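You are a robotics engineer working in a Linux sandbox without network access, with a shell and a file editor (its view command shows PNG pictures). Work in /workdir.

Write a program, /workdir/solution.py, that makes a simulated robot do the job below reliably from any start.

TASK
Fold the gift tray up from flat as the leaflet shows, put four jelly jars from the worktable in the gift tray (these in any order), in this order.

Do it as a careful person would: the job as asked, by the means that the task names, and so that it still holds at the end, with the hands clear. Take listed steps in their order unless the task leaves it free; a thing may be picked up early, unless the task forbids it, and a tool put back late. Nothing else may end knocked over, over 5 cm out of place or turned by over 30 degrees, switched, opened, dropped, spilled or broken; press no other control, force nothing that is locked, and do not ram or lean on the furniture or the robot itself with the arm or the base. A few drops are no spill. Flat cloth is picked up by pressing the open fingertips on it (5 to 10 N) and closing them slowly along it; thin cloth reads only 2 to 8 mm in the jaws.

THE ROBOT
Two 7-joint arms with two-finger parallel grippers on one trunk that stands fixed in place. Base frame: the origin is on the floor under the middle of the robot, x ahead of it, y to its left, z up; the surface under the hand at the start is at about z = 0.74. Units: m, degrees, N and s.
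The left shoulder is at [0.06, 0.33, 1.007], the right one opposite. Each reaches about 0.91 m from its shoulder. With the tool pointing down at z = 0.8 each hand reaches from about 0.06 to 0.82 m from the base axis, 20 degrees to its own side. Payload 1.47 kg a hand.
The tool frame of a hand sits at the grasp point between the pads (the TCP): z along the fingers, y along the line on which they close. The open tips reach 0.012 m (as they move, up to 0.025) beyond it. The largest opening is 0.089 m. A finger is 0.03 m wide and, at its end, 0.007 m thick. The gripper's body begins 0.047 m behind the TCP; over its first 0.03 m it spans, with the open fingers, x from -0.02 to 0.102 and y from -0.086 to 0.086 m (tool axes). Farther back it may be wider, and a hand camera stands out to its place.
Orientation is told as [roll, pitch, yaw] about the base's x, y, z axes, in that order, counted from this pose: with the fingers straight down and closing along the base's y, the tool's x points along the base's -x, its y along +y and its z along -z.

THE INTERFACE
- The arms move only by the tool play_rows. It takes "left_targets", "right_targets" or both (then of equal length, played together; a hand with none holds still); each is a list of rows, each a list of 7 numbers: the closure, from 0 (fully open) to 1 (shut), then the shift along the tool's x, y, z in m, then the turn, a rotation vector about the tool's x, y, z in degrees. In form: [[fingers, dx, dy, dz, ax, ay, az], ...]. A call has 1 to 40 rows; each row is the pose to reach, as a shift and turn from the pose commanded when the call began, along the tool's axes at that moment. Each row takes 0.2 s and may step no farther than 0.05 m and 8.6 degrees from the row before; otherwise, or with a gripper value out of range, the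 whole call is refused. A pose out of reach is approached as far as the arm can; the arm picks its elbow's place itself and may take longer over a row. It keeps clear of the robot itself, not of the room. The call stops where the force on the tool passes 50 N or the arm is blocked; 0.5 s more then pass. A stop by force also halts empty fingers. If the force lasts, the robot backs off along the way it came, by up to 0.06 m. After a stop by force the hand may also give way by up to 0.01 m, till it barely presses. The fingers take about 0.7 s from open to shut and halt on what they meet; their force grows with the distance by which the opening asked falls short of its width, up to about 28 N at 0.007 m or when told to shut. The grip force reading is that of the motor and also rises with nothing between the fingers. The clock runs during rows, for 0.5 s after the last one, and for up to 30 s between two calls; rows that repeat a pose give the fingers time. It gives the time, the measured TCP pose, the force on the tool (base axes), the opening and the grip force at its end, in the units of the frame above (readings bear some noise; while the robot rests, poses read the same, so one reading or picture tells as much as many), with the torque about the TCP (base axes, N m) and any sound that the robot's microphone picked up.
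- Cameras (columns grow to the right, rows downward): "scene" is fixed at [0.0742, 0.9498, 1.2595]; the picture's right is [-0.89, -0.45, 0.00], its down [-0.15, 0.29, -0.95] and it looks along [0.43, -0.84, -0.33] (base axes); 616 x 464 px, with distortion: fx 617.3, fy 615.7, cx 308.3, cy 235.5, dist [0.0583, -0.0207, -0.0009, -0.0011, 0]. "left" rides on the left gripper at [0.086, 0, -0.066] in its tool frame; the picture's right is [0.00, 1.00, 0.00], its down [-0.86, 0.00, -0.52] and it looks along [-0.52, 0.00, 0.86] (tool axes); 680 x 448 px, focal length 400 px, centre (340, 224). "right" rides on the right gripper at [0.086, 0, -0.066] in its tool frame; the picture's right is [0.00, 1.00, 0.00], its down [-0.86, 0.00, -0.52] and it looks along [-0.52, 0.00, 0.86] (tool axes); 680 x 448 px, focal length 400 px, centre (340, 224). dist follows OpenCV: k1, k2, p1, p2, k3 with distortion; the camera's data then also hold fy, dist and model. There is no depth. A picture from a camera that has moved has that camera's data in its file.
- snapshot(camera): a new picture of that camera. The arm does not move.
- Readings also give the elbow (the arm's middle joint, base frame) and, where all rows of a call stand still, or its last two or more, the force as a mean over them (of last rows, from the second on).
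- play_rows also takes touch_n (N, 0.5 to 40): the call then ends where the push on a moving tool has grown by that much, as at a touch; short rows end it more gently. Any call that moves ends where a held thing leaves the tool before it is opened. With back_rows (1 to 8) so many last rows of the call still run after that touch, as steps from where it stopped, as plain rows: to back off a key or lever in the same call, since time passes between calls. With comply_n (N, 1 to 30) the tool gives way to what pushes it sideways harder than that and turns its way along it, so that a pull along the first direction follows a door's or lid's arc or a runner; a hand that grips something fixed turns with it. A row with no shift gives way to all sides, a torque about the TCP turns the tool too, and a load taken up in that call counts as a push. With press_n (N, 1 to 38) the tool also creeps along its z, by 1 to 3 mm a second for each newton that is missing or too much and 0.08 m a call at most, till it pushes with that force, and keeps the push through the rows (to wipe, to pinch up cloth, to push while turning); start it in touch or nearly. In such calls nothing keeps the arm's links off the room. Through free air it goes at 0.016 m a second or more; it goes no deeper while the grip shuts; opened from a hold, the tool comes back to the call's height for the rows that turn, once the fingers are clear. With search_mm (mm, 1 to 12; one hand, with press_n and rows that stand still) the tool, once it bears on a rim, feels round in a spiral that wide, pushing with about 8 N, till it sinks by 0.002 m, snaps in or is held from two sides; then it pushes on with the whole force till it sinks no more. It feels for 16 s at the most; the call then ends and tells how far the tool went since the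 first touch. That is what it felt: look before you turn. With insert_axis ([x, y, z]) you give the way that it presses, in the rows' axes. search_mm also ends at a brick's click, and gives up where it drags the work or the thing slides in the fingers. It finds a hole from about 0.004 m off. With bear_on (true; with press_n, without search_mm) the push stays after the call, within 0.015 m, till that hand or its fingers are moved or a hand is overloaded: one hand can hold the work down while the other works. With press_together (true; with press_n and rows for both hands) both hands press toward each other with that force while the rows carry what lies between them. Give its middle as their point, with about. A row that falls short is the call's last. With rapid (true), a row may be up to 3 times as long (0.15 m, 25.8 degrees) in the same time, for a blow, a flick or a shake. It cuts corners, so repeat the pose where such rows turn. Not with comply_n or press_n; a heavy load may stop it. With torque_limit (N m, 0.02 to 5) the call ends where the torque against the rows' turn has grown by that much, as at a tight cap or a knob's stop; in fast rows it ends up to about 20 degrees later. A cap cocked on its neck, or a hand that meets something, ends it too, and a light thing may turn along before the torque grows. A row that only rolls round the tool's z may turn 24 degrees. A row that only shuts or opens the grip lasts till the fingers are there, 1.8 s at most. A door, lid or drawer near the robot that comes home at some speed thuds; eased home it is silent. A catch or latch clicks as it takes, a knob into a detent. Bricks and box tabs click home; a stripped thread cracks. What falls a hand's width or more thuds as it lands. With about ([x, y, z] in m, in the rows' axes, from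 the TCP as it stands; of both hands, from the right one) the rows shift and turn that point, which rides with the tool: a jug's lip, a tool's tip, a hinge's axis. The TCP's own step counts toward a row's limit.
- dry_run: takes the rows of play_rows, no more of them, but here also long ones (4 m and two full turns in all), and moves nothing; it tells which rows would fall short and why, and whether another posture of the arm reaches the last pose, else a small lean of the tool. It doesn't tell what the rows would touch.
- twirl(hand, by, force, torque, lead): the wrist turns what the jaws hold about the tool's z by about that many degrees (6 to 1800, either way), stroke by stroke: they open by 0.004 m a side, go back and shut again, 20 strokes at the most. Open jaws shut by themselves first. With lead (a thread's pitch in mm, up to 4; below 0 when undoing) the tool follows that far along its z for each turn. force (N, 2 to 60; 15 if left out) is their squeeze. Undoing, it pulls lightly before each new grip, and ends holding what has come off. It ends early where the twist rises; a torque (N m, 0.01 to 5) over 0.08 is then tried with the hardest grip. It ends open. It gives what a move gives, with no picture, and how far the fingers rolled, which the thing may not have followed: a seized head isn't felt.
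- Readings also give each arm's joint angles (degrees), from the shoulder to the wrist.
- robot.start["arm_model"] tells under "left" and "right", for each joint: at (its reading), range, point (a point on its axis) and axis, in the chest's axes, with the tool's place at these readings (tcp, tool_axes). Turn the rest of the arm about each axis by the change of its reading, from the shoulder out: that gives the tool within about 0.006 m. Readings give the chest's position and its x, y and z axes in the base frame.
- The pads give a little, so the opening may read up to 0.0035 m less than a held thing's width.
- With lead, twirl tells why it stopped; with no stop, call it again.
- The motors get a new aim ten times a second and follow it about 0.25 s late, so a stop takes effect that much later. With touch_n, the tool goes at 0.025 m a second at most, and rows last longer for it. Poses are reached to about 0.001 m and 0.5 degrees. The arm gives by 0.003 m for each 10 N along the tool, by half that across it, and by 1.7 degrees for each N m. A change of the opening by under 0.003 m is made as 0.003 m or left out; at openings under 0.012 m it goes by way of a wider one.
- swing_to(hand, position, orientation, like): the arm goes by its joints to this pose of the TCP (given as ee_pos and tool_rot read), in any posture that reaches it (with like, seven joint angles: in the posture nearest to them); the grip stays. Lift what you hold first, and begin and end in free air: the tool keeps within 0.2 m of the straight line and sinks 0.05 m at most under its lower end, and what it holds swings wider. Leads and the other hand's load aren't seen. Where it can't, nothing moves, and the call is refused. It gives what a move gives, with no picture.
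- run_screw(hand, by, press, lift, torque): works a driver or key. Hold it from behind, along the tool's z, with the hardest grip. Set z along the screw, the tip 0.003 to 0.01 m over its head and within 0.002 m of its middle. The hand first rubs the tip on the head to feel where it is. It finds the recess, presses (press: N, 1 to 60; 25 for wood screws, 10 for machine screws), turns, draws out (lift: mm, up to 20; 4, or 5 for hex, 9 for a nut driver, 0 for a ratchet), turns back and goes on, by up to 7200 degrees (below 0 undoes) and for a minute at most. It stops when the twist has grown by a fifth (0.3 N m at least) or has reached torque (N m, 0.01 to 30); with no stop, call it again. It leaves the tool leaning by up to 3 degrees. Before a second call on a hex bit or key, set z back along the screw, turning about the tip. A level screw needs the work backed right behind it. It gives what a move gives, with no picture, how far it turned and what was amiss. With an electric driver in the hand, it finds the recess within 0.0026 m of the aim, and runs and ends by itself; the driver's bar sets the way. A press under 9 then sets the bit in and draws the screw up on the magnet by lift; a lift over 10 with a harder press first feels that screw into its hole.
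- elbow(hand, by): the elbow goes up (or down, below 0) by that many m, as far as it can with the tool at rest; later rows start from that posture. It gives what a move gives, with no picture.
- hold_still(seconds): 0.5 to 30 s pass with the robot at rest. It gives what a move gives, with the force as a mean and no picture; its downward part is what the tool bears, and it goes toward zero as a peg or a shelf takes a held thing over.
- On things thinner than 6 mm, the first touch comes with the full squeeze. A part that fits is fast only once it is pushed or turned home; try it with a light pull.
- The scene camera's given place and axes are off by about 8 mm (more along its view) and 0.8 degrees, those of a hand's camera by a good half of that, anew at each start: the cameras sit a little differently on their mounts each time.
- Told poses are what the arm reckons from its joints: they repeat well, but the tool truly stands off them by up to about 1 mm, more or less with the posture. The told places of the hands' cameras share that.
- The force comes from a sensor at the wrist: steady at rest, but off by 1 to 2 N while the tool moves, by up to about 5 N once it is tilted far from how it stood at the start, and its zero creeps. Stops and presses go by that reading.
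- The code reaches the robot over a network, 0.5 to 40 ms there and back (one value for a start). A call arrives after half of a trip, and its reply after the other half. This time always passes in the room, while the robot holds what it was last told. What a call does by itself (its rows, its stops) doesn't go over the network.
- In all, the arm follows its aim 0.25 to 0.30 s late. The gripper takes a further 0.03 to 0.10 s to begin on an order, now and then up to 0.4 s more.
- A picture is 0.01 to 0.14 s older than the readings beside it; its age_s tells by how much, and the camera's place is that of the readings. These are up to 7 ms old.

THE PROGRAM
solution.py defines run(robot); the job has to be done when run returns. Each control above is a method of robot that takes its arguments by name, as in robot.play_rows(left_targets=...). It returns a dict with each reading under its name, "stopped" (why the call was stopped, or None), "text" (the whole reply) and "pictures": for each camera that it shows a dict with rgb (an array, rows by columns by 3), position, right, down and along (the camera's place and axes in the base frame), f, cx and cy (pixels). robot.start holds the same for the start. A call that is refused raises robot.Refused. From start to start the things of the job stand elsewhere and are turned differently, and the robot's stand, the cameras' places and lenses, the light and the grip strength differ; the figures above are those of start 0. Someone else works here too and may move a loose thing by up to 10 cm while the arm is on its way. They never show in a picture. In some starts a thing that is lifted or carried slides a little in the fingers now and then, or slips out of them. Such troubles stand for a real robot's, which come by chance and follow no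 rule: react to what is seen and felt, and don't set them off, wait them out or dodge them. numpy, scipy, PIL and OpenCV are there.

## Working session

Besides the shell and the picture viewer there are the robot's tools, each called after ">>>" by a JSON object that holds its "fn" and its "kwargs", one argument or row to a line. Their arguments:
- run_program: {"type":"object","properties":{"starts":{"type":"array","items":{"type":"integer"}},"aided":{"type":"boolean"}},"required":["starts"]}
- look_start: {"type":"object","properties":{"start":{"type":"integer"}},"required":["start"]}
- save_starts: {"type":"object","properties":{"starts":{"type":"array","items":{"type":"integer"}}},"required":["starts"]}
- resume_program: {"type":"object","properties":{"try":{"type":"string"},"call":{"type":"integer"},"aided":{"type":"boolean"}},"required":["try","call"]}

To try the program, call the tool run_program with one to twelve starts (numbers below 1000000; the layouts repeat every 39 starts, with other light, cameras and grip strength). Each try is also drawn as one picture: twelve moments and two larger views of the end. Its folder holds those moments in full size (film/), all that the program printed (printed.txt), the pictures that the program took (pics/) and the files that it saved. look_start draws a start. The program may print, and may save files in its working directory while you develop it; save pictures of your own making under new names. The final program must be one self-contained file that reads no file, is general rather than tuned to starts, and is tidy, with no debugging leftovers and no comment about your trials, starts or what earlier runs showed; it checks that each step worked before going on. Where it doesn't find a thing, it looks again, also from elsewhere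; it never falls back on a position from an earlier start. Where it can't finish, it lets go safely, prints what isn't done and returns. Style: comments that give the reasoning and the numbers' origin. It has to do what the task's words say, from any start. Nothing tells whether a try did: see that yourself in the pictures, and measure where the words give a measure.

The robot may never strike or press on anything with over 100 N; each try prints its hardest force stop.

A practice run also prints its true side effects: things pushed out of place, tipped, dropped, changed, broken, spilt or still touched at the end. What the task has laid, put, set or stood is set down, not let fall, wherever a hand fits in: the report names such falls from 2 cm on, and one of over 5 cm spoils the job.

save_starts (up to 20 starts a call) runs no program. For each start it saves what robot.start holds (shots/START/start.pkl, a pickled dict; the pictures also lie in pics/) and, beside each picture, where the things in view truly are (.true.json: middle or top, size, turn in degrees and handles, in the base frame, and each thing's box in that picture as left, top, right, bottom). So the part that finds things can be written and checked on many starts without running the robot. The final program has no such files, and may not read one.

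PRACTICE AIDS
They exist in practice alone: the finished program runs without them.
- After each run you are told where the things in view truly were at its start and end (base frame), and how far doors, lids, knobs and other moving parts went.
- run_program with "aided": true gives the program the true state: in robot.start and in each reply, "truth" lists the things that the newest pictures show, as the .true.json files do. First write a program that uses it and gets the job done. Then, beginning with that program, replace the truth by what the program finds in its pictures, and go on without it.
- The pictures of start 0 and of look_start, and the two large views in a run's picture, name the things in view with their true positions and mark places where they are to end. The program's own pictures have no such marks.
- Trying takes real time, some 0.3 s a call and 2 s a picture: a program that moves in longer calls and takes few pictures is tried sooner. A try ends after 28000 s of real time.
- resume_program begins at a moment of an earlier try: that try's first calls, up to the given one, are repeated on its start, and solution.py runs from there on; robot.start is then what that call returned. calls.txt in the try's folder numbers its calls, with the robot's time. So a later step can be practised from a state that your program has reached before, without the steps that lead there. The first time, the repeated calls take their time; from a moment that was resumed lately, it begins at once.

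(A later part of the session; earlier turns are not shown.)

View /workdir/dev/a.png

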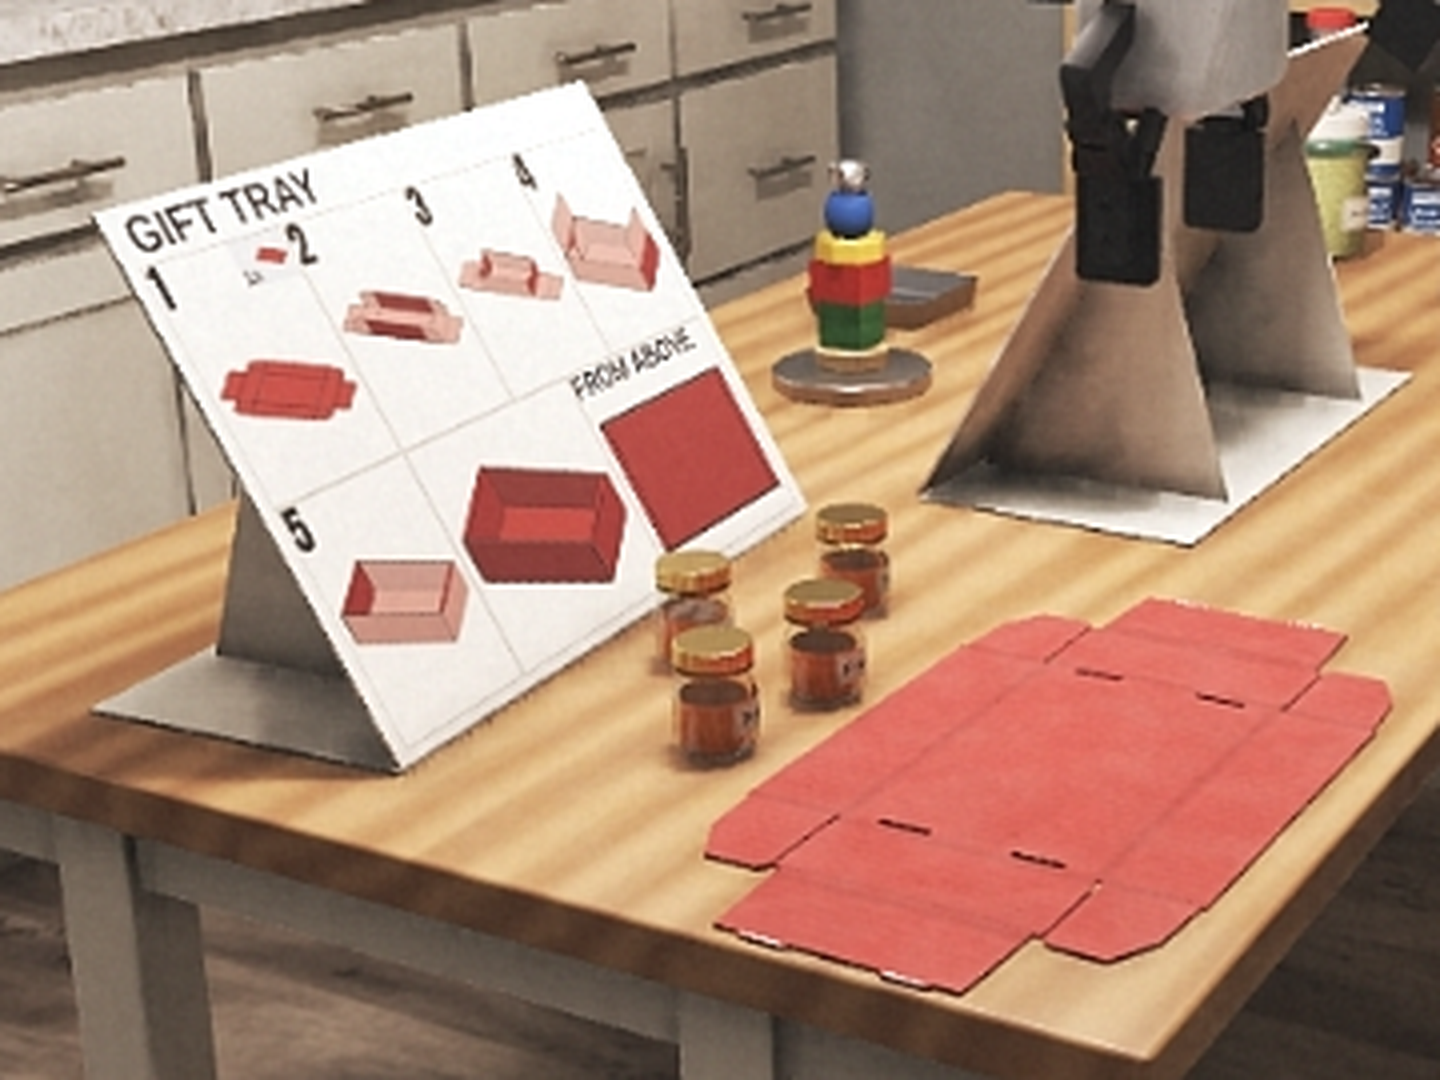

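```bash
cd /workdir; cat > dev/geo.py <<'E'
import json,pickle,numpy as np,collections
D=collections.defaultdict(list)
for s in range(39):
    th={}
    for c in ['scene','left','right']:
        for t in json.load(open(f'shots/{s}/pics/000_{c}.true.json'))['things']:
            th[t['name']]=t
    g=th['gift tray']; c=np.array(g['centre']); a=np.radians(g['yaw'])
    R=np.array([[np.cos(a),np.sin(a),0],[-np.sin(a),np.cos(a),0],[0,0,1]])
    for n,t in th.items():
        if 'pivot' in t:
            D[n].append(np.r_[R@(np.array(t['centre'])-c),R@(np.array(t['pivot'])-c),R@np.array(t['axis']), R@(np.array(t['handles'][0])-c) if 'handles' in t else [0,0,0],t['now']])
        elif 'top' in t: D[n].append(np.r_[R@(np.array(t['top'])-c)])
np.set_printoptions(precision=4,suppress=True,linewidth=200)
for n,v in sorted(D.items()):
    v=np.array(v); print(n,len(v)); print('   ',np.median(v,0)); print('   ',np.abs(v).mean(0))
E
python3 dev/geo.py; grep -l "chew" shots/*/pics/*.true.json | head -3; python3 -c "
import json
for s in (7,8,12,23,28,30,36,38):
  for c in ['scene','left','right']:
    for t in json.load(open(f'shots/{s}/pics/000_{c}.true.json'))['things']:
        if 'chew' in t['name']: print(s,c,t)
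"
```

```text
gift tray back wall 10
    [ 0.0001  0.0931  0.     -0.0001  0.0663  0.      0.9993 -0.0022  0.      0.      0.      0.      0.    ]
    [0.0005 0.0931 0.     0.0003 0.0664 0.     0.9995 0.0051 0.     0.     0.     0.     0.    ]
gift tray front wall 31
    [-0.0001 -0.0931  0.     -0.0001 -0.0664  0.     -1.      0.0018  0.      0.      0.      0.      0.    ]
    [0.0005 0.0932 0.     0.0004 0.0664 0.     0.9997 0.0057 0.     0.     0.     0.     0.    ]
gift tray inside 39
    [-0.0001  0.0041  0.002 ]
    [0.0003 0.004  0.002 ]
gift tray left back ear 16
    [-0.1345  0.0917  0.     -0.1046  0.094   0.      0.0006  1.0003  0.     -0.1594  0.0877  0.      0.    ]
    [0.1344 0.0918 0.     0.1048 0.0938 0.     0.0048 0.9999 0.     0.1594 0.0877 0.     0.    ]
gift tray left front ear 35
    [-0.1344 -0.0917  0.     -0.105  -0.0936  0.      0.0013  1.0002  0.     -0.1596 -0.0876  0.      0.    ]
    [0.1345 0.0918 0.     0.1049 0.0937 0.     0.006  0.9999 0.     0.1595 0.0877 0.     0.0057]
gift tray left inner wall 34
    [-0.1943  0.0002  0.     -0.1682  0.0003  0.      0.0011  1.0001  0.     -0.2124  0.0002  0.      0.    ]
    [0.1943 0.0007 0.     0.1682 0.0007 0.     0.0054 0.9999 0.     0.2125 0.0008 0.     0.    ]
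gift tray left outer wall 38
    [-0.1351  0.0002  0.     -0.1082 -0.      0.      0.0011  1.0001  0.      0.      0.      0.      0.    ]
    [0.1351 0.0007 0.     0.1082 0.0005 0.     0.0057 0.9998 0.     0.     0.     0.     0.0053]
gift tray left wall top 38
    [-0.165   0.0001  0.     -0.1613  0.0001  0.      0.0011  1.0001  0.      0.      0.      0.      0.    ]
    [0.1649 0.0007 0.     0.1613 0.0008 0.     0.0055 0.9999 0.     0.     0.     0.     0.    ]
gift tray right back ear 30
    [ 0.1344  0.0916  0.      0.1047  0.0936  0.     -0.0015 -0.9993  0.      0.1593  0.0876  0.      0.    ]
    [0.1346 0.0916 0.0001 0.1048 0.0937 0.0001 0.0055 0.9995 0.     0.1594 0.0876 0.0001 0.    ]
gift tray right front ear 34
    [ 0.1343 -0.0921  0.      0.1049 -0.0939  0.     -0.0022 -1.0001  0.      0.1592 -0.088   0.      0.    ]
    [0.1343 0.0919 0.     0.1048 0.0939 0.     0.0055 0.9998 0.     0.1592 0.0878 0.     0.    ]
gift tray right inner wall 37
    [ 0.1941  0.      0.      0.168   0.0001  0.     -0.0009 -0.9998  0.      0.2124 -0.0002  0.      0.    ]
    [0.1941 0.0009 0.0001 0.1679 0.0009 0.0001 0.0054 0.9996 0.     0.2124 0.001  0.0001 0.    ]
gift tray right outer wall 39
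    [ 0.135   0.      0.      0.1082 -0.0001  0.     -0.0013 -1.      0.      0.      0.      0.      0.    ]
    [0.1349 0.0006 0.     0.1083 0.0006 0.0001 0.0056 0.9998 0.     0.     0.     0.     0.0179]
gift tray right wall top 39
    [ 0.1648 -0.0002  0.      0.1613 -0.0004  0.     -0.0013 -1.      0.      0.      0.      0.      0.    ]
    [0.1648 0.0008 0.0001 0.1613 0.0008 0.0001 0.0056 0.9998 0.     0.     0.     0.     0.    ]
shots/12/pics/000_left.true.json
shots/12/pics/000_right.true.json
shots/12/pics/000_scene.true.json
7 scene {'name': 'chew tower leaflet', 'centre': [0.731, -0.42, 0.873], 'size': [0.42, 0.193, 0.265], 'yaw': 90.0, 'tilt': 0, 'foot_top_z': [0.74, 1.005], 'box': [258, 126, 381, 261]}
7 left {'name': 'chew tower leaflet', 'centre': [0.731, -0.42, 0.873], 'size': [0.42, 0.193, 0.265], 'yaw': 90.0, 'tilt': 0, 'foot_top_z': [0.74, 1.005]}
7 right {'name': 'chew tower leaflet', 'centre': [0.731, -0.42, 0.873], 'size': [0.42, 0.193, 0.265], 'yaw': 90.0, 'tilt': 0, 'foot_top_z': [0.74, 1.005], 'box': [0, 192, 331, 448]}
8 scene {'name': 'chew tower leaflet', 'centre': [0.731, -0.52, 0.873], 'size': [0.42, 0.193, 0.265], 'yaw': 90.0, 'tilt': 0, 'foot_top_z': [0.74, 1.005], 'box': [281, 112, 463, 257]}
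8 left {'name': 'chew tower leaflet', 'centre': [0.731, -0.52, 0.873], 'size': [0.42, 0.193, 0.265], 'yaw': 90.0, 'tilt': 0, 'foot_top_z': [0.74, 1.005], 'box': [0, 296, 75, 443]}
8 right {'name': 'chew tower leaflet', 'centre': [0.731, -0.52, 0.873], 'size': [0.42, 0.193, 0.265], 'yaw': 90.0, 'tilt': 0, 'foot_top_z': [0.74, 1.005], 'box': [0, 159, 285, 448]}
12 scene {'name': 'chew tower leaflet', 'centre': [0.731, -0.52, 0.873], 'size': [0.42, 0.193, 0.265], 'yaw': 90.0, 'tilt': 0, 'foot_top_z': [0.74, 1.005], 'box': [219, 65, 334, 236]}
12 left {'name': 'chew tower leaflet', 'centre': [0.731, -0.52, 0.873], 'size': [0.42, 0.193, 0.265], 'yaw': 90.0, 'tilt': 0, 'foot_top_z': [0.74, 1.005]}
12 right {'name': 'chew tower leaflet', 'centre': [0.731, -0.52, 0.873], 'size': [0.42, 0.193, 0.265], 'yaw': 90.0, 'tilt': 0, 'foot_top_z': [0.74, 1.005], 'box': [0, 219, 330, 448]}
23 scene {'name': 'chew tower leaflet', 'centre': [0.681, -0.52, 0.873], 'size': [0.42, 0.193, 0.265], 'yaw': 90.0, 'tilt': 0, 'foot_top_z': [0.74, 1.005], 'box': [224, 107, 360, 258]}
23 left {'name': 'chew tower leaflet', 'centre': [0.681, -0.52, 0.873], 'size': [0.42, 0.193, 0.265], 'yaw': 90.0, 'tilt': 0, 'foot_top_z': [0.74, 1.005], 'box': [0, 259, 64, 400]}
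23 right {'name': 'chew tower leaflet', 'centre': [0.681, -0.52, 0.873], 'size': [0.42, 0.193, 0.265], 'yaw': 90.0, 'tilt': 0, 'foot_top_z': [0.74, 1.005], 'box': [0, 140, 349, 448]}
28 scene {'name': 'chew tower leaflet', 'centre': [0.681, -0.47, 0.873], 'size': [0.42, 0.193, 0.265], 'yaw': 90.0, 'tilt': 0, 'foot_top_z': [0.74, 1.005], 'box': [310, 70, 493, 248]}
28 left {'name': 'chew tower leaflet', 'centre': [0.681, -0.47, 0.873], 'size': [0.42, 0.193, 0.265], 'yaw': 90.0, 'tilt': 0, 'foot_top_z': [0.74, 1.005], 'box': [0, 318, 19, 362]}
28 right {'name': 'chew tower leaflet', 'centre': [0.681, -0.47, 0.873], 'size': [0.42, 0.193, 0.265], 'yaw': 90.0, 'tilt': 0, 'foot_top_z': [0.74, 1.005], 'box': [0, 180, 326, 448]}
30 scene {'name': 'chew tower leaflet', 'centre': [0.681, -0.47, 0.873], 'size': [0.42, 0.193, 0.265], 'yaw': 90.0, 'tilt': 0, 'foot_top_z': [0.74, 1.005], 'box': [230, 105, 380, 268]}
30 left {'name': 'chew tower leaflet', 'centre': [0.681, -0.47, 0.873], 'size': [0.42, 0.193, 0.265], 'yaw': 90.0, 'tilt': 0, 'foot_top_z': [0.74, 1.005], 'box': [0, 283, 35, 361]}
30 right {'name': 'chew tower leaflet', 'centre': [0.681, -0.47, 0.873], 'size': [0.42, 0.193, 0.265], 'yaw': 90.0, 'tilt': 0, 'foot_top_z': [0.74, 1.005], 'box': [0, 102, 484, 448]}
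36 scene {'name': 'chew tower leaflet', 'centre': [0.681, -0.37, 0.873], 'size': [0.42, 0.193, 0.265], 'yaw': 90.0, 'tilt': 0, 'foot_top_z': [0.74, 1.005], 'box': [254, 75, 371, 231]}
36 left {'name': 'chew tower leaflet', 'centre': [0.681, -0.37, 0.873], 'size': [0.42, 0.193, 0.265], 'yaw': 90.0, 'tilt': 0, 'foot_top_z': [0.74, 1.005], 'box': [0, 242, 70, 387]}
36 right {'name': 'chew tower leaflet', 'centre': [0.681, -0.37, 0.873], 'size': [0.42, 0.193, 0.265], 'yaw': 90.0, 'tilt': 0, 'foot_top_z': [0.74, 1.005], 'box': [0, 222, 291, 448]}
38 scene {'name': 'chew tower leaflet', 'centre': [0.681, -0.52, 0.873], 'size': [0.42, 0.193, 0.265], 'yaw': 90.0, 'tilt': 0, 'foot_top_z': [0.74, 1.005], 'box': [283, 112, 450, 271]}
38 left {'name': 'chew tower leaflet', 'centre': [0.681, -0.52, 0.873], 'size': [0.42, 0.193, 0.265], 'yaw': 90.0, 'tilt': 0, 'foot_top_z': [0.74, 1.005], 'box': [0, 266, 61, 407]}
38 right {'name': 'chew tower leaflet', 'centre': [0.681, -0.52, 0.873], 'size': [0.42, 0.193, 0.265], 'yaw': 90.0, 'tilt': 0, 'foot_top_z': [0.74, 1.005], 'box': [0, 240, 323, 448]}
```

View /workdir/dev/m1.png

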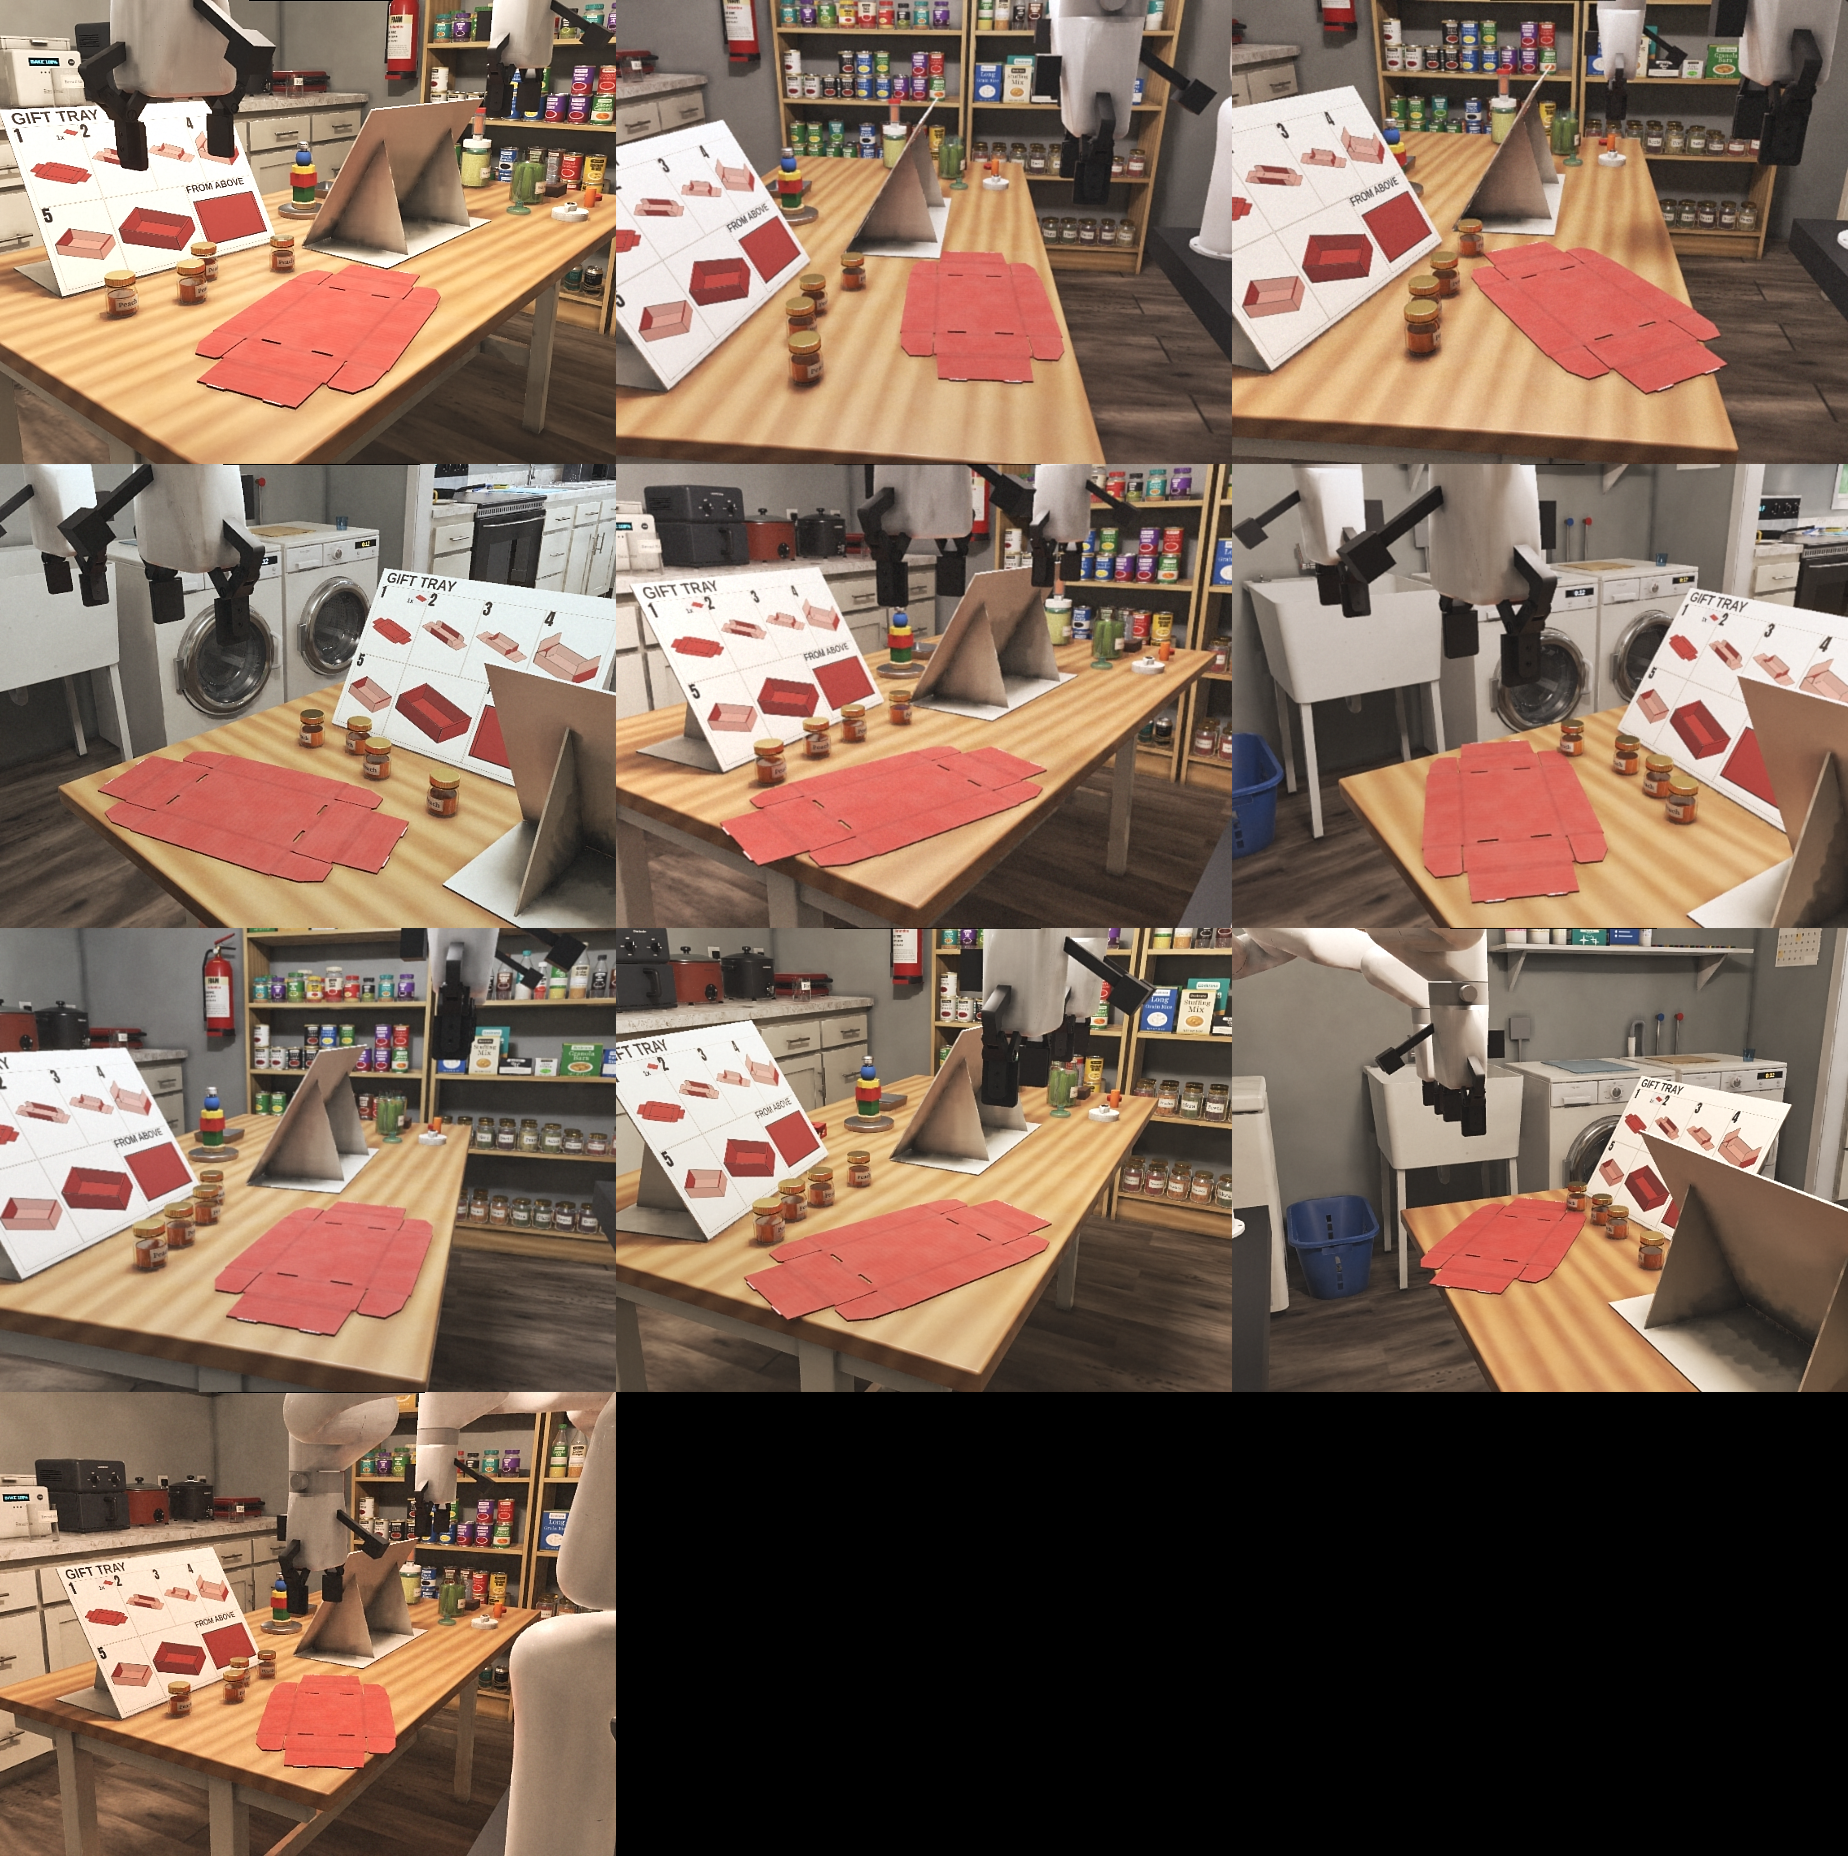

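```bash
cd /workdir
cat > dev/lib.py <<'E'
import numpy as np, cv2, json
from scipy.spatial.transform import Rotation as Rot
np.set_printoptions(precision=4, suppress=True, linewidth=200)
DOWN = np.diag([-1.0, 1.0, -1.0])
def rot(axis, deg):
    a = np.eye(3)['xyz'.index(axis)] if isinstance(axis, str) else np.asarray(axis, float)/np.linalg.norm(axis)
    return Rot.from_rotvec(np.radians(deg)*a).as_matrix()
def from_rpy(rpy): return Rot.from_euler('xyz', rpy, degrees=True).as_matrix() @ DOWN
def to_rpy(R): return Rot.from_matrix(R @ DOWN).as_euler('xyz', degrees=True)
def V(*a): return np.array(a, float)
def axes(z, x):
    z = np.asarray(z, float)/np.linalg.norm(z); x = np.asarray(x, float); x = x - z*(x@z); x /= np.linalg.norm(x)
    return np.c_[x, np.cross(z, x), z]
class Bot:
    def __init__(s, robot):
        s.r = robot; s.last = robot.start; s.cmd = {}; s.truth = {}
        for h in ('left', 'right'):
            s.cmd[h] = [*s.meas(h), float(np.clip(1 - s.last[h+'_opening']/0.0888, 0, 1))]
        s.note(robot.start)
    def note(s, rep):
        s.last = rep
        t = rep.get('truth')
        if t:
            if isinstance(t, dict): t = t['things']
            s.things = t
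            for x in t: s.truth[x['name']] = x
        return rep
    def meas(s, h): return np.array(s.last[h+'_ee_pos']), from_rpy(s.last[h+'_tool_rot'])
    def force(s, h): return np.array(s.last[h+'_ft_force'])
    def dense(s, h, way, step, turn):
        p0, R0, g0 = s.cmd[h]; out = []
        for w in way:
            p, R, g = [a if a is not None else b for a, b in zip((list(w)+[None]*3)[:3], (p0, R0, g0))]
            p = np.asarray(p, float); rv = Rot.from_matrix(R0.T@R).as_rotvec()
            n = max(1, int(np.ceil(max(np.linalg.norm(p-p0)/step, np.degrees(np.linalg.norm(rv))/turn)-1e-6)))
            for k in range(1, n+1):
                out.append((p0+(p-p0)*k/n, R0@Rot.from_rotvec(rv*k/n).as_matrix(), g))
            p0, R0, g0 = p, R, g
        return out
    def rows(s, h, ps):
        p0, R0, _ = s.cmd[h]
        return [[float(g), *map(float, R0.T@(p-p0)), *map(float, Rot.from_matrix(R0.T@R).as_rotvec(degrees=True))] for p, R, g in ps]
    def go(s, left=None, right=None, step=0.04, turn=8.0, **kw):
        ps = {h: s.dense(h, w, step, turn) for h, w in (('left', left), ('right', right)) if w is not None}
        n = max(map(len, ps.values()))
        for h in ps: ps[h] += [ps[h][-1]]*(n-len(ps[h]))
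        for i in range(0, n, 40):
            rep = s.note(s.r.play_rows(**{h+'_targets': s.rows(h, ps[h][i:i+40]) for h in ps}, **kw))
            for h in ps:
                s.cmd[h] = list(ps[h][i:i+40][-1])
                mp, mR = s.meas(h)
                if rep['stopped'] or 'press_n' in kw or 'comply_n' in kw or np.linalg.norm(mp-s.cmd[h][0]) > 0.008:
                    if not rep['stopped'] and not kw: print('  SHORT', h, mp-s.cmd[h][0], rep['text'].split('\n')[0])
                    s.cmd[h][:2] = mp, mR
            if rep['stopped']:
                print('  stopped:', rep['stopped']); break
        return rep
    def mv(s, h, *way, **kw): return s.go(**{h: list(way)}, **kw)
    def snap(s, cam): return s.note(s.r.snapshot(camera=cam))['pictures'][cam]
    def show(s, tag, hs=('left', 'right')):
        print(tag, ' | '.join(f"{h[0]} p{s.meas(h)[0]} F{s.force(h)} o{s.last[h+'_opening']}" for h in hs))
    def angles(s):
        return ' '.join(f"{''.join(w[0] for w in n.split()[2:])}={t['now']:.0f}" for n, t in sorted(s.truth.items()) if 'now' in t)
E
cat > dev/mk.sh <<'E'
#!/bin/bash
cd /workdir; cat dev/lib.py > solution.py; for f in "$@"; do cat dev/$f.py >> solution.py; done; python3 -m py_compile solution.py
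E
chmod +x dev/mk.sh
cat > dev/e1.py <<'E'
def run(robot):
    b = Bot(robot)
    print(robot.start.keys()); print(type(robot.start['truth']))
    # leaflet close
    r = b.mv('left', (V(0.62,0.0,1.0), from_rpy([0,-25,0]), 0))
    print(r['text']); print(r.keys(), r['pictures'].keys())
    b.snap('left')
    # blank close ups
    b.mv('left', (V(0.56,0.12,0.86), from_rpy([0,20,0]), 0)); b.snap('left')
    # look at the right gripper from the left one
    b.mv('left', (V(0.45,0.15,1.0), from_rpy([0,0,0]), 0))
    b.mv('left', (V(0.45,0.08,1.0), from_rpy([0,0,-90])@rot('y',0), 0))
    b.mv('left', (V(0.45,0.05,0.98), rot('z',-90)@from_rpy([0,-59,0]), 0))
    b.mv('right', (V(0.45,-0.15,0.93), from_rpy([0,0,0]), 0)); b.snap('left')
    b.mv('right', (V(0.45,-0.15,0.93), from_rpy([0,0,90]), 0)); b.snap('left')
    b.mv('right', (None,None, 0.5),(None,None,0.5),(None,None,0.5)); b.snap('left'); b.show('half')
    b.mv('right', (None,None, 1),(None,None,1),(None,None,1)); b.snap('left'); b.show('shut')
    b.mv('right', (V(0.45,-0.15,0.93), from_rpy([0,0,0]), 1)); b.snap('left')
    b.snap('scene')
    b.mv('right', (V(0.50,-0.30,0.80), from_rpy([0,0,0]), 1))
    r=b.mv('right', (V(0.50,-0.30,0.74), from_rpy([0,0,0]), 1), touch_n=2, step=0.003); b.show('table'); print(r['text'])
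    b.mv('right', (V(0.50,-0.30,0.80), from_rpy([0,0,0]), 1))
    b.mv('right', (V(0.56,-0.12,0.80), from_rpy([0,0,0]), 1))
    b.mv('right', (V(0.56,-0.12,0.74), from_rpy([0,0,0]), 1), touch_n=2, step=0.003); b.show('card')
    b.mv('right', (V(0.56,-0.12,0.85), from_rpy([0,0,0]), 1))
E
dev/mk.sh e1
```

```text
(no output)
```

>>> {"fn": "run_program", "kwargs": {
  "starts": [0],
  "aided": true
}}

```text
start 0: the program crashed; ended at 15 s after 13 calls; force stops 0; side effects: none; picture: runs/003_start0/film.png
truly, at the start (base frame, m): gift tray middle [0.564, -0.047, 0.741], turned -91.0 degrees; jelly jar middle [0.733, 0.012, 0.768], turned -73.0 degrees; gift tray inside top [0.568, -0.047, 0.743], turned -91.0 degrees; jelly jar middle [0.806, -0.077, 0.768], turned -88.0 degrees; jelly jar middle [0.769, -0.182, 0.768], turned -62.0 degrees; jelly jar middle [0.72, -0.071, 0.768], turned -85.0 degrees; gift tray right front ear middle [0.47, -0.18, 0.741], turned to 0.0 degrees (shut 90.0, open 0.0); gift tray left front ear middle [0.474, 0.089, 0.741], turned to 0.0 degrees (shut 90.0, open 0.0); gift tray left wall top middle [0.567, 0.118, 0.741], turned to 0.0 degrees (shut 90.0, open 0.0); gift tray left outer wall middle [0.566, 0.088, 0.741], turned to 0.0 degrees (shut 90.0, open 0.0); gift tray right wall top middle [0.562, -0.212, 0.741], turned to 0.0 degrees (shut 90.0, open 0.0); gift tray left inner wall middle [0.567, 0.147, 0.741], turned to 0.0 degrees (shut 90.0, open 0.0); gift tray right inner wall middle [0.561, -0.241, 0.741], turned to 0.0 degrees (shut 90.0, open 0.0); gift tray right outer wall middle [0.562, -0.182, 0.741], turned to 0.0 degrees (shut 90.0, open 0.0); gift tray front wall middle [0.471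, -0.046, 0.741], turned to 0.0 degrees (shut 90.0, open 0.0); gift tray left back ear middle [0.658, 0.086, 0.741], turned to 0.0 degrees (shut 90.0, open 0.0)
truly, at the end (base frame, m): gift tray middle [0.564, -0.047, 0.741], turned -91.0 degrees; jelly jar middle [0.733, 0.012, 0.768], turned -73.0 degrees; gift tray inside top [0.568, -0.047, 0.743], turned -91.0 degrees; jelly jar middle [0.806, -0.077, 0.768], turned -88.0 degrees; jelly jar middle [0.769, -0.182, 0.768], turned -62.0 degrees; jelly jar middle [0.72, -0.071, 0.768], turned -85.0 degrees; gift tray right front ear middle [0.47, -0.18, 0.741], turned to 0.0 degrees (shut 90.0, open 0.0); gift tray front wall middle [0.471, -0.046, 0.741], turned to 0.0 degrees (shut 90.0, open 0.0); gift tray right outer wall middle [0.562, -0.182, 0.741], turned to 0.0 degrees (shut 90.0, open 0.0); gift tray right wall top middle [0.562, -0.212, 0.741], turned to 0.0 degrees (shut 90.0, open 0.0); gift tray right inner wall middle [0.561, -0.241, 0.741], turned to 0.0 degrees (shut 90.0, open 0.0); gift tray left front ear middle [0.474, 0.089, 0.741], turned to 0.0 degrees (shut 90.0, open 0.0); gift tray right back ear middle [0.654, -0.183, 0.741], turned to 0.0 degrees (shut 90.0, open 0.0); gift tray left outer wall middle [0.566, 0.088, 0.741], turned to 0.0 degrees (shut 90.0, open 0.0); gift tray left wall top middle [0.567, 0.118, 0.741], turned to 0.0 degrees (shut 90.0, open 0.0); gift tray left inner wall middle [0.567, 0.147, 0.741], turned to 0.0 degrees (shut 90.0, open 0.0)
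truly, parts that move: gift tray right front ear turns from 90 (shut) to 0 (open) degrees: 0 at the start, 0 to 0 on the way, 0 at the end; gift tray left front ear turns from 90 (shut) to 0 (open) degrees: 0 at the start, 0 to 0 on the way, 0 at the end; gift tray left wall top turns from 90 (shut) to 0 (open) degrees: 0 at the start, 0 to 0 on the way, 0 at the end; gift tray left outer wall turns from 90 (shut) to 0 (open) degrees: 0 at the start, 0 to 0 on the way, 0 at the end; gift tray right wall top turns from 90 (shut) to 0 (open) degrees: 0 at the start, 0 to 0 on the way, 0 at the end; gift tray left inner wall turns from 90 (shut) to 0 (open) degrees: 0 at the start, 0 to 0 on the way, 0 at the end; gift tray right inner wall turns from 90 (shut) to 0 (open) degrees: 0 at the start, 0 to 0 on the way, 0 at the end; gift tray right outer wall turns from 90 (shut) to 0 (open) degrees: 0 at the start, 0 to 0 on the way, 0 at the end
ht_joint angles', 'right_elbow', 'chest position', 'chest axes', 'truth', 'pictures', 'arm_model'])
<class 'list'>
t: 1.8
left_ee_pos: [0.62, -0.0002, 1.0]
left_tool_rot: [0.2, -25.0, -0.1]
left_ft_force: [-0.1, 0.1, 0.4]
left_wrist_torque: [-0.01, 0.0, 0.0]
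left_opening: 0.0888
left_finger_force: 0.1
left_joint angles: [32.1, 19.5, 2.5, 93.8, -20.2, 47.5, -134.5]
left_elbow: [0.184, 0.2497, 1.2661]
right_ee_pos: [0.4104, -0.2129, 1.0419]
right_tool_rot: [0.0, -0.1, 0.0]
right_ft_force: [0.0, 0.2, -0.1]
right_wrist_torque: [-0.03, 0.0, 0.0]
right_opening: 0.0888
right_finger_force: 0.0
right_joint angles: [79.2, -34.7, -46.8, 124.5, -24.8, 81.6, -138.2]
right_elbow: [0.0717, -0.472, 1.2679]
left joints allow a turn about the tool's z of: [40.0, -350.0]
chest position: [-0.0002, -0.0001, 1.007]
chest axes: [[1.0, 0.0, 0.0], [0.0, 1.0, 0.0], [0.0, 0.0, 1.0]]
dict_keys(['stopped', 'text', 't', 'left_ee_pos', 'left_tool_rot', 'left_ft_force', 'left_wrist_torque', 'left_opening', 'left_finger_force', 'left_joint angles', 'left_elbow', 'right_ee_pos', 'right_tool_rot', 'right_ft_force', 'right_wrist_torque', 'right_opening', 'right_finger_force', 'right_joint angles', 'right_elbow', "left joints allow a turn about the tool's z of", 'chest position', 'chest axes', 'truth', 'pictures']) dict_keys([])
  SHORT left [-0.0001  0.0356  0.0173] t: 9.4
Traceback (most recent call last):
  File "solution.py", line 79, in run
    b.mv('right', (None,None, 0.5),(None,None,0.5),(None,None,0.5)); b.snap('left'); b.show('half')
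                                                                                     ~~~~~~^^^^^^^^
  File "solution.py", line 61, in show
    print(tag, ' | '.join(f"{h[0]} p{s.meas(h)[0]} F{s.force(h)} o{s.last[h+'_opening']}" for h in hs))
               ~~~~~~~~~~^^^^^^^^^^^^^^^^^^^^^^^^^^^^^^^^^^^^^^^^^^^^^^^^^^^^^^^^^^^^^^^^^^^^^^^^^^^^^
  File "solution.py", line 61, in <genexpr>
    print(tag, ' | '.join(f"{h[0]} p{s.meas(h)[0]} F{s.force(h)} o{s.last[h+'_opening']}" for h in hs))
                                     ~~~~~~^^^
  File "solution.py", line 28, in meas
    def meas(s, h): return np.array(s.last[h+'_ee_pos']), from_rpy(s.last[h+'_tool_rot'])
                                    ~~~~~~^^^^^^^^^^^^^
KeyError: 'left_ee_pos'
```

```bash
cd /workdir; sed -i "s/        s.last = rep$/        if 'left_ee_pos' in rep: s.last = rep/" dev/lib.py; sed -i 's/print(robot.start.keys()).*$/pass/; s/    print(r\[.text.\]); print(r.keys.*$//' dev/e1.py; dev/mk.sh e1; ls runs/003_start0 runs/003_start0/pics; cat runs/003_start0/calls.txt | cut -c1-150 | head -8
```

```text
runs/003_start0:
calls.txt
film
film.png
pics
printed.txt
solution.py

runs/003_start0/pics:
000_left.json
000_left.png
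000_right.json
000_right.png
000_scene.json
000_scene.png
002_left.json
002_left.png
004_left.json
004_left.png
011_left.json
011_left.png
013_left.json
013_left.png
015_left.json
015_left.png
1 1.8 s play_rows
2 1.8 s snapshot
3 3.7 s play_rows
4 3.7 s snapshot
5 5.4 s play_rows
6 8.7 s play_rows
7 9.4 s play_rows
8 10.7 s play_rows
```

>>> {"fn": "run_program", "kwargs": {
  "starts": [0],
  "aided": true
}}

```text
start 0: the program ran to its end; ended at 33 s after 24 calls; force stops 0; side effects: none; picture: runs/004_start0/film.png
truly, at the start (base frame, m): gift tray middle [0.564, -0.047, 0.741], turned -91.0 degrees; jelly jar middle [0.733, 0.012, 0.768], turned -73.0 degrees; gift tray inside top [0.568, -0.047, 0.743], turned -91.0 degrees; jelly jar middle [0.806, -0.077, 0.768], turned -88.0 degrees; jelly jar middle [0.769, -0.182, 0.768], turned -62.0 degrees; jelly jar middle [0.72, -0.071, 0.768], turned -85.0 degrees; gift tray right front ear middle [0.47, -0.18, 0.741], turned to 0.0 degrees (shut 90.0, open 0.0); gift tray left front ear middle [0.474, 0.089, 0.741], turned to 0.0 degrees (shut 90.0, open 0.0); gift tray left wall top middle [0.567, 0.118, 0.741], turned to 0.0 degrees (shut 90.0, open 0.0); gift tray left outer wall middle [0.566, 0.088, 0.741], turned to 0.0 degrees (shut 90.0, open 0.0); gift tray right wall top middle [0.562, -0.212, 0.741], turned to 0.0 degrees (shut 90.0, open 0.0); gift tray left inner wall middle [0.567, 0.147, 0.741], turned to 0.0 degrees (shut 90.0, open 0.0); gift tray right inner wall middle [0.561, -0.241, 0.741], turned to 0.0 degrees (shut 90.0, open 0.0); gift tray right outer wall middle [0.562, -0.182, 0.741], turned to 0.0 degrees (shut 90.0, open 0.0); gift tray front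 wall middle [0.471, -0.046, 0.741], turned to 0.0 degrees (shut 90.0, open 0.0); gift tray left back ear middle [0.658, 0.086, 0.741], turned to 0.0 degrees (shut 90.0, open 0.0)
truly, at the end (base frame, m): gift tray middle [0.564, -0.047, 0.741], turned -91.0 degrees; jelly jar middle [0.733, 0.012, 0.768], turned -73.0 degrees; gift tray inside top [0.568, -0.047, 0.743], turned -91.0 degrees; jelly jar middle [0.806, -0.077, 0.768], turned -88.0 degrees; jelly jar middle [0.769, -0.182, 0.768], turned -62.0 degrees; jelly jar middle [0.72, -0.071, 0.768], turned -85.0 degrees; gift tray right outer wall middle [0.562, -0.182, 0.741], turned to 0.0 degrees (shut 90.0, open 0.0); gift tray right wall top middle [0.562, -0.212, 0.741], turned to -0.0 degrees (shut 90.0, open 0.0); gift tray right front ear middle [0.47, -0.18, 0.741], turned to 0.0 degrees (shut 90.0, open 0.0); gift tray right back ear middle [0.654, -0.183, 0.741], turned to 0.0 degrees (shut 90.0, open 0.0); gift tray front wall middle [0.471, -0.046, 0.741], turned to 0.0 degrees (shut 90.0, open 0.0); gift tray back wall middle [0.657, -0.048, 0.741], turned to 0.0 degrees (shut 90.0, open 0.0); gift tray right inner wall middle [0.561, -0.241, 0.741], turned to -0.0 degrees (shut 90.0, open 0.0); gift tray left outer wall middle [0.566, 0.088, 0.742], turned to 0.0 degrees (shut 90.0, open 0.0); gift tray left front ear middle [0.474, 0.089, 0.742], turned to 0.0 degrees (shut 90.0, open 0.0); gift tray left back ear middle [0.658, 0.086, 0.742], turned to 0.0 degrees (shut 90.0, open 0.0)
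truly, parts that move: gift tray right front ear turns from 90 (shut) to 0 (open) degrees: 0 at the start, 0 to 0 on the way, 0 at the end; gift tray left front ear turns from 90 (shut) to 0 (open) degrees: 0 at the start, 0 to 0 on the way, 0 at the end; gift tray left wall top turns from 90 (shut) to 0 (open) degrees: 0 at the start, 0 to 0 on the way, 0 at the end; gift tray left outer wall turns from 90 (shut) to 0 (open) degrees: 0 at the start, 0 to 0 on the way, 0 at the end; gift tray right wall top turns from 90 (shut) to 0 (open) degrees: 0 at the start, 0 to 0 on the way, -0 at the end; gift tray left inner wall turns from 90 (shut) to 0 (open) degrees: 0 at the start, 0 to 0 on the way, 0 at the end; gift tray right inner wall turns from 90 (shut) to 0 (open) degrees: 0 at the start, 0 to 0 on the way, -0 at the end; gift tray right outer wall turns from 90 (shut) to 0 (open) degrees: 0 at the start, 0 to 0 on the way, 0 at the end
  SHORT left [-0.0001  0.0356  0.0173] t: 9.4
half l p[0.4499 0.0859 0.9975] F[ 0.1  0.  -0.1] o0.0888 | r p[ 0.4503 -0.1493  0.9299] F[-0.1  0.1 -0.3] o0.0449
shut l p[0.4499 0.0859 0.9975] F[ 0.  -0.1  0. ] o0.0888 | r p[ 0.4503 -0.1493  0.9298] F[ 0.   0.1 -0.3] o0.0
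  SHORT right [-0.0383 -0.0072 -0.0011] t: 21.5
  stopped: stopped in row 16 (right hand): the force on the tool changed by as much as was asked; the commanded pose now lies on the row's line, as far along as the tool got
table l p[0.4499 0.0859 0.9975] F[ 0.  -0.1 -0.3] o0.0888 | r p[ 0.4851 -0.3031  0.7646] F[-0.2  0.1 -0.1] o0.0
t: 25.3
left_ee_pos: [0.4499, 0.0859, 0.9975]
left_tool_rot: [-0.4, -2.7, -81.4]
left_ft_force: [0.0, -0.1, -0.3]
left_wrist_torque: [0.02, 0.01, 0.0]
left_opening: 0.0888
left_finger_force: 0.0
left_joint angles: [162.1, -103.3, -41.7, 108.9, -88.2, 137.0, -175.5]
left_elbow: [0.3511, 0.3871, 0.9781]
right_ee_pos: [0.4851, -0.3031, 0.7646]
right_tool_rot: [0.0, 0.0, -5.6]
right_ft_force: [-0.2, 0.1, -0.1]
right_wrist_torque: [-0.02, -0.03, 0.0]
right_opening: 0.0
right_finger_force: 19.0
right_joint angles: [104.3, -97.7, -86.6, 131.0, -93.6, 97.5, -119.6]
right_elbow: [0.182, -0.599, 0.9711]
right joints allow a turn about the tool's z of: [290.0, -50.0]
chest position: [-0.0002, -0.0001, 1.007]
chest axes: [[1.0, 0.0, 0.0], [0.0, 1.0, 0.0], [0.0, 0.0, 1.0]]
stopped in row 16 (right hand): the force on the tool changed by as much as was asked; the commanded pose now lies on the row's line, as far along as the tool got
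  stopped: stopped in row 13 (right hand): the force on the tool changed by as much as was asked; the commanded pose now lies on the row's line, as far along as the tool got
card l p[0.4499 0.0861 0.9975] F[-0.1 -0.4 -0.2] o0.0888 | r p[ 0.5591 -0.1209  0.7672] F[ 0.  -0.1  0.5] o0.0
```

```bash
cd /workdir; ls runs/004_start0/pics | grep png; cat > dev/mont.py <<'E'
import sys
from PIL import Image, ImageDraw
# usage: mont.py out cols scale files...
out,cols,sc=sys.argv[1],int(sys.argv[2]),float(sys.argv[3]); fs=sys.argv[4:]
ims=[Image.open(f).convert('RGB') for f in fs]
w=int(max(i.width for i in ims)*sc); h=int(max(i.height for i in ims)*sc)
W=Image.new('RGB',(w*cols,h*((len(ims)+cols-1)//cols)))
for k,(i,f) in enumerate(zip(ims,fs)):
    i=i.resize((int(i.width*sc),int(i.height*sc)),Image.LANCZOS); ImageDraw.Draw(i).text((3,3),f.split('/')[-1],fill=(0,255,0))
    W.paste(i,((k%cols)*w,(k//cols)*h))
W.save(out)
E
python3 dev/mont.py dev/a.png 3 1 $(ls runs/004_start0/pics/*.png | grep -v 000_)
```

```text
000_left.png
000_right.png
000_scene.png
002_left.png
004_left.png
011_left.png
013_left.png
015_left.png
018_left.png
020_left.png
021_scene.png
```

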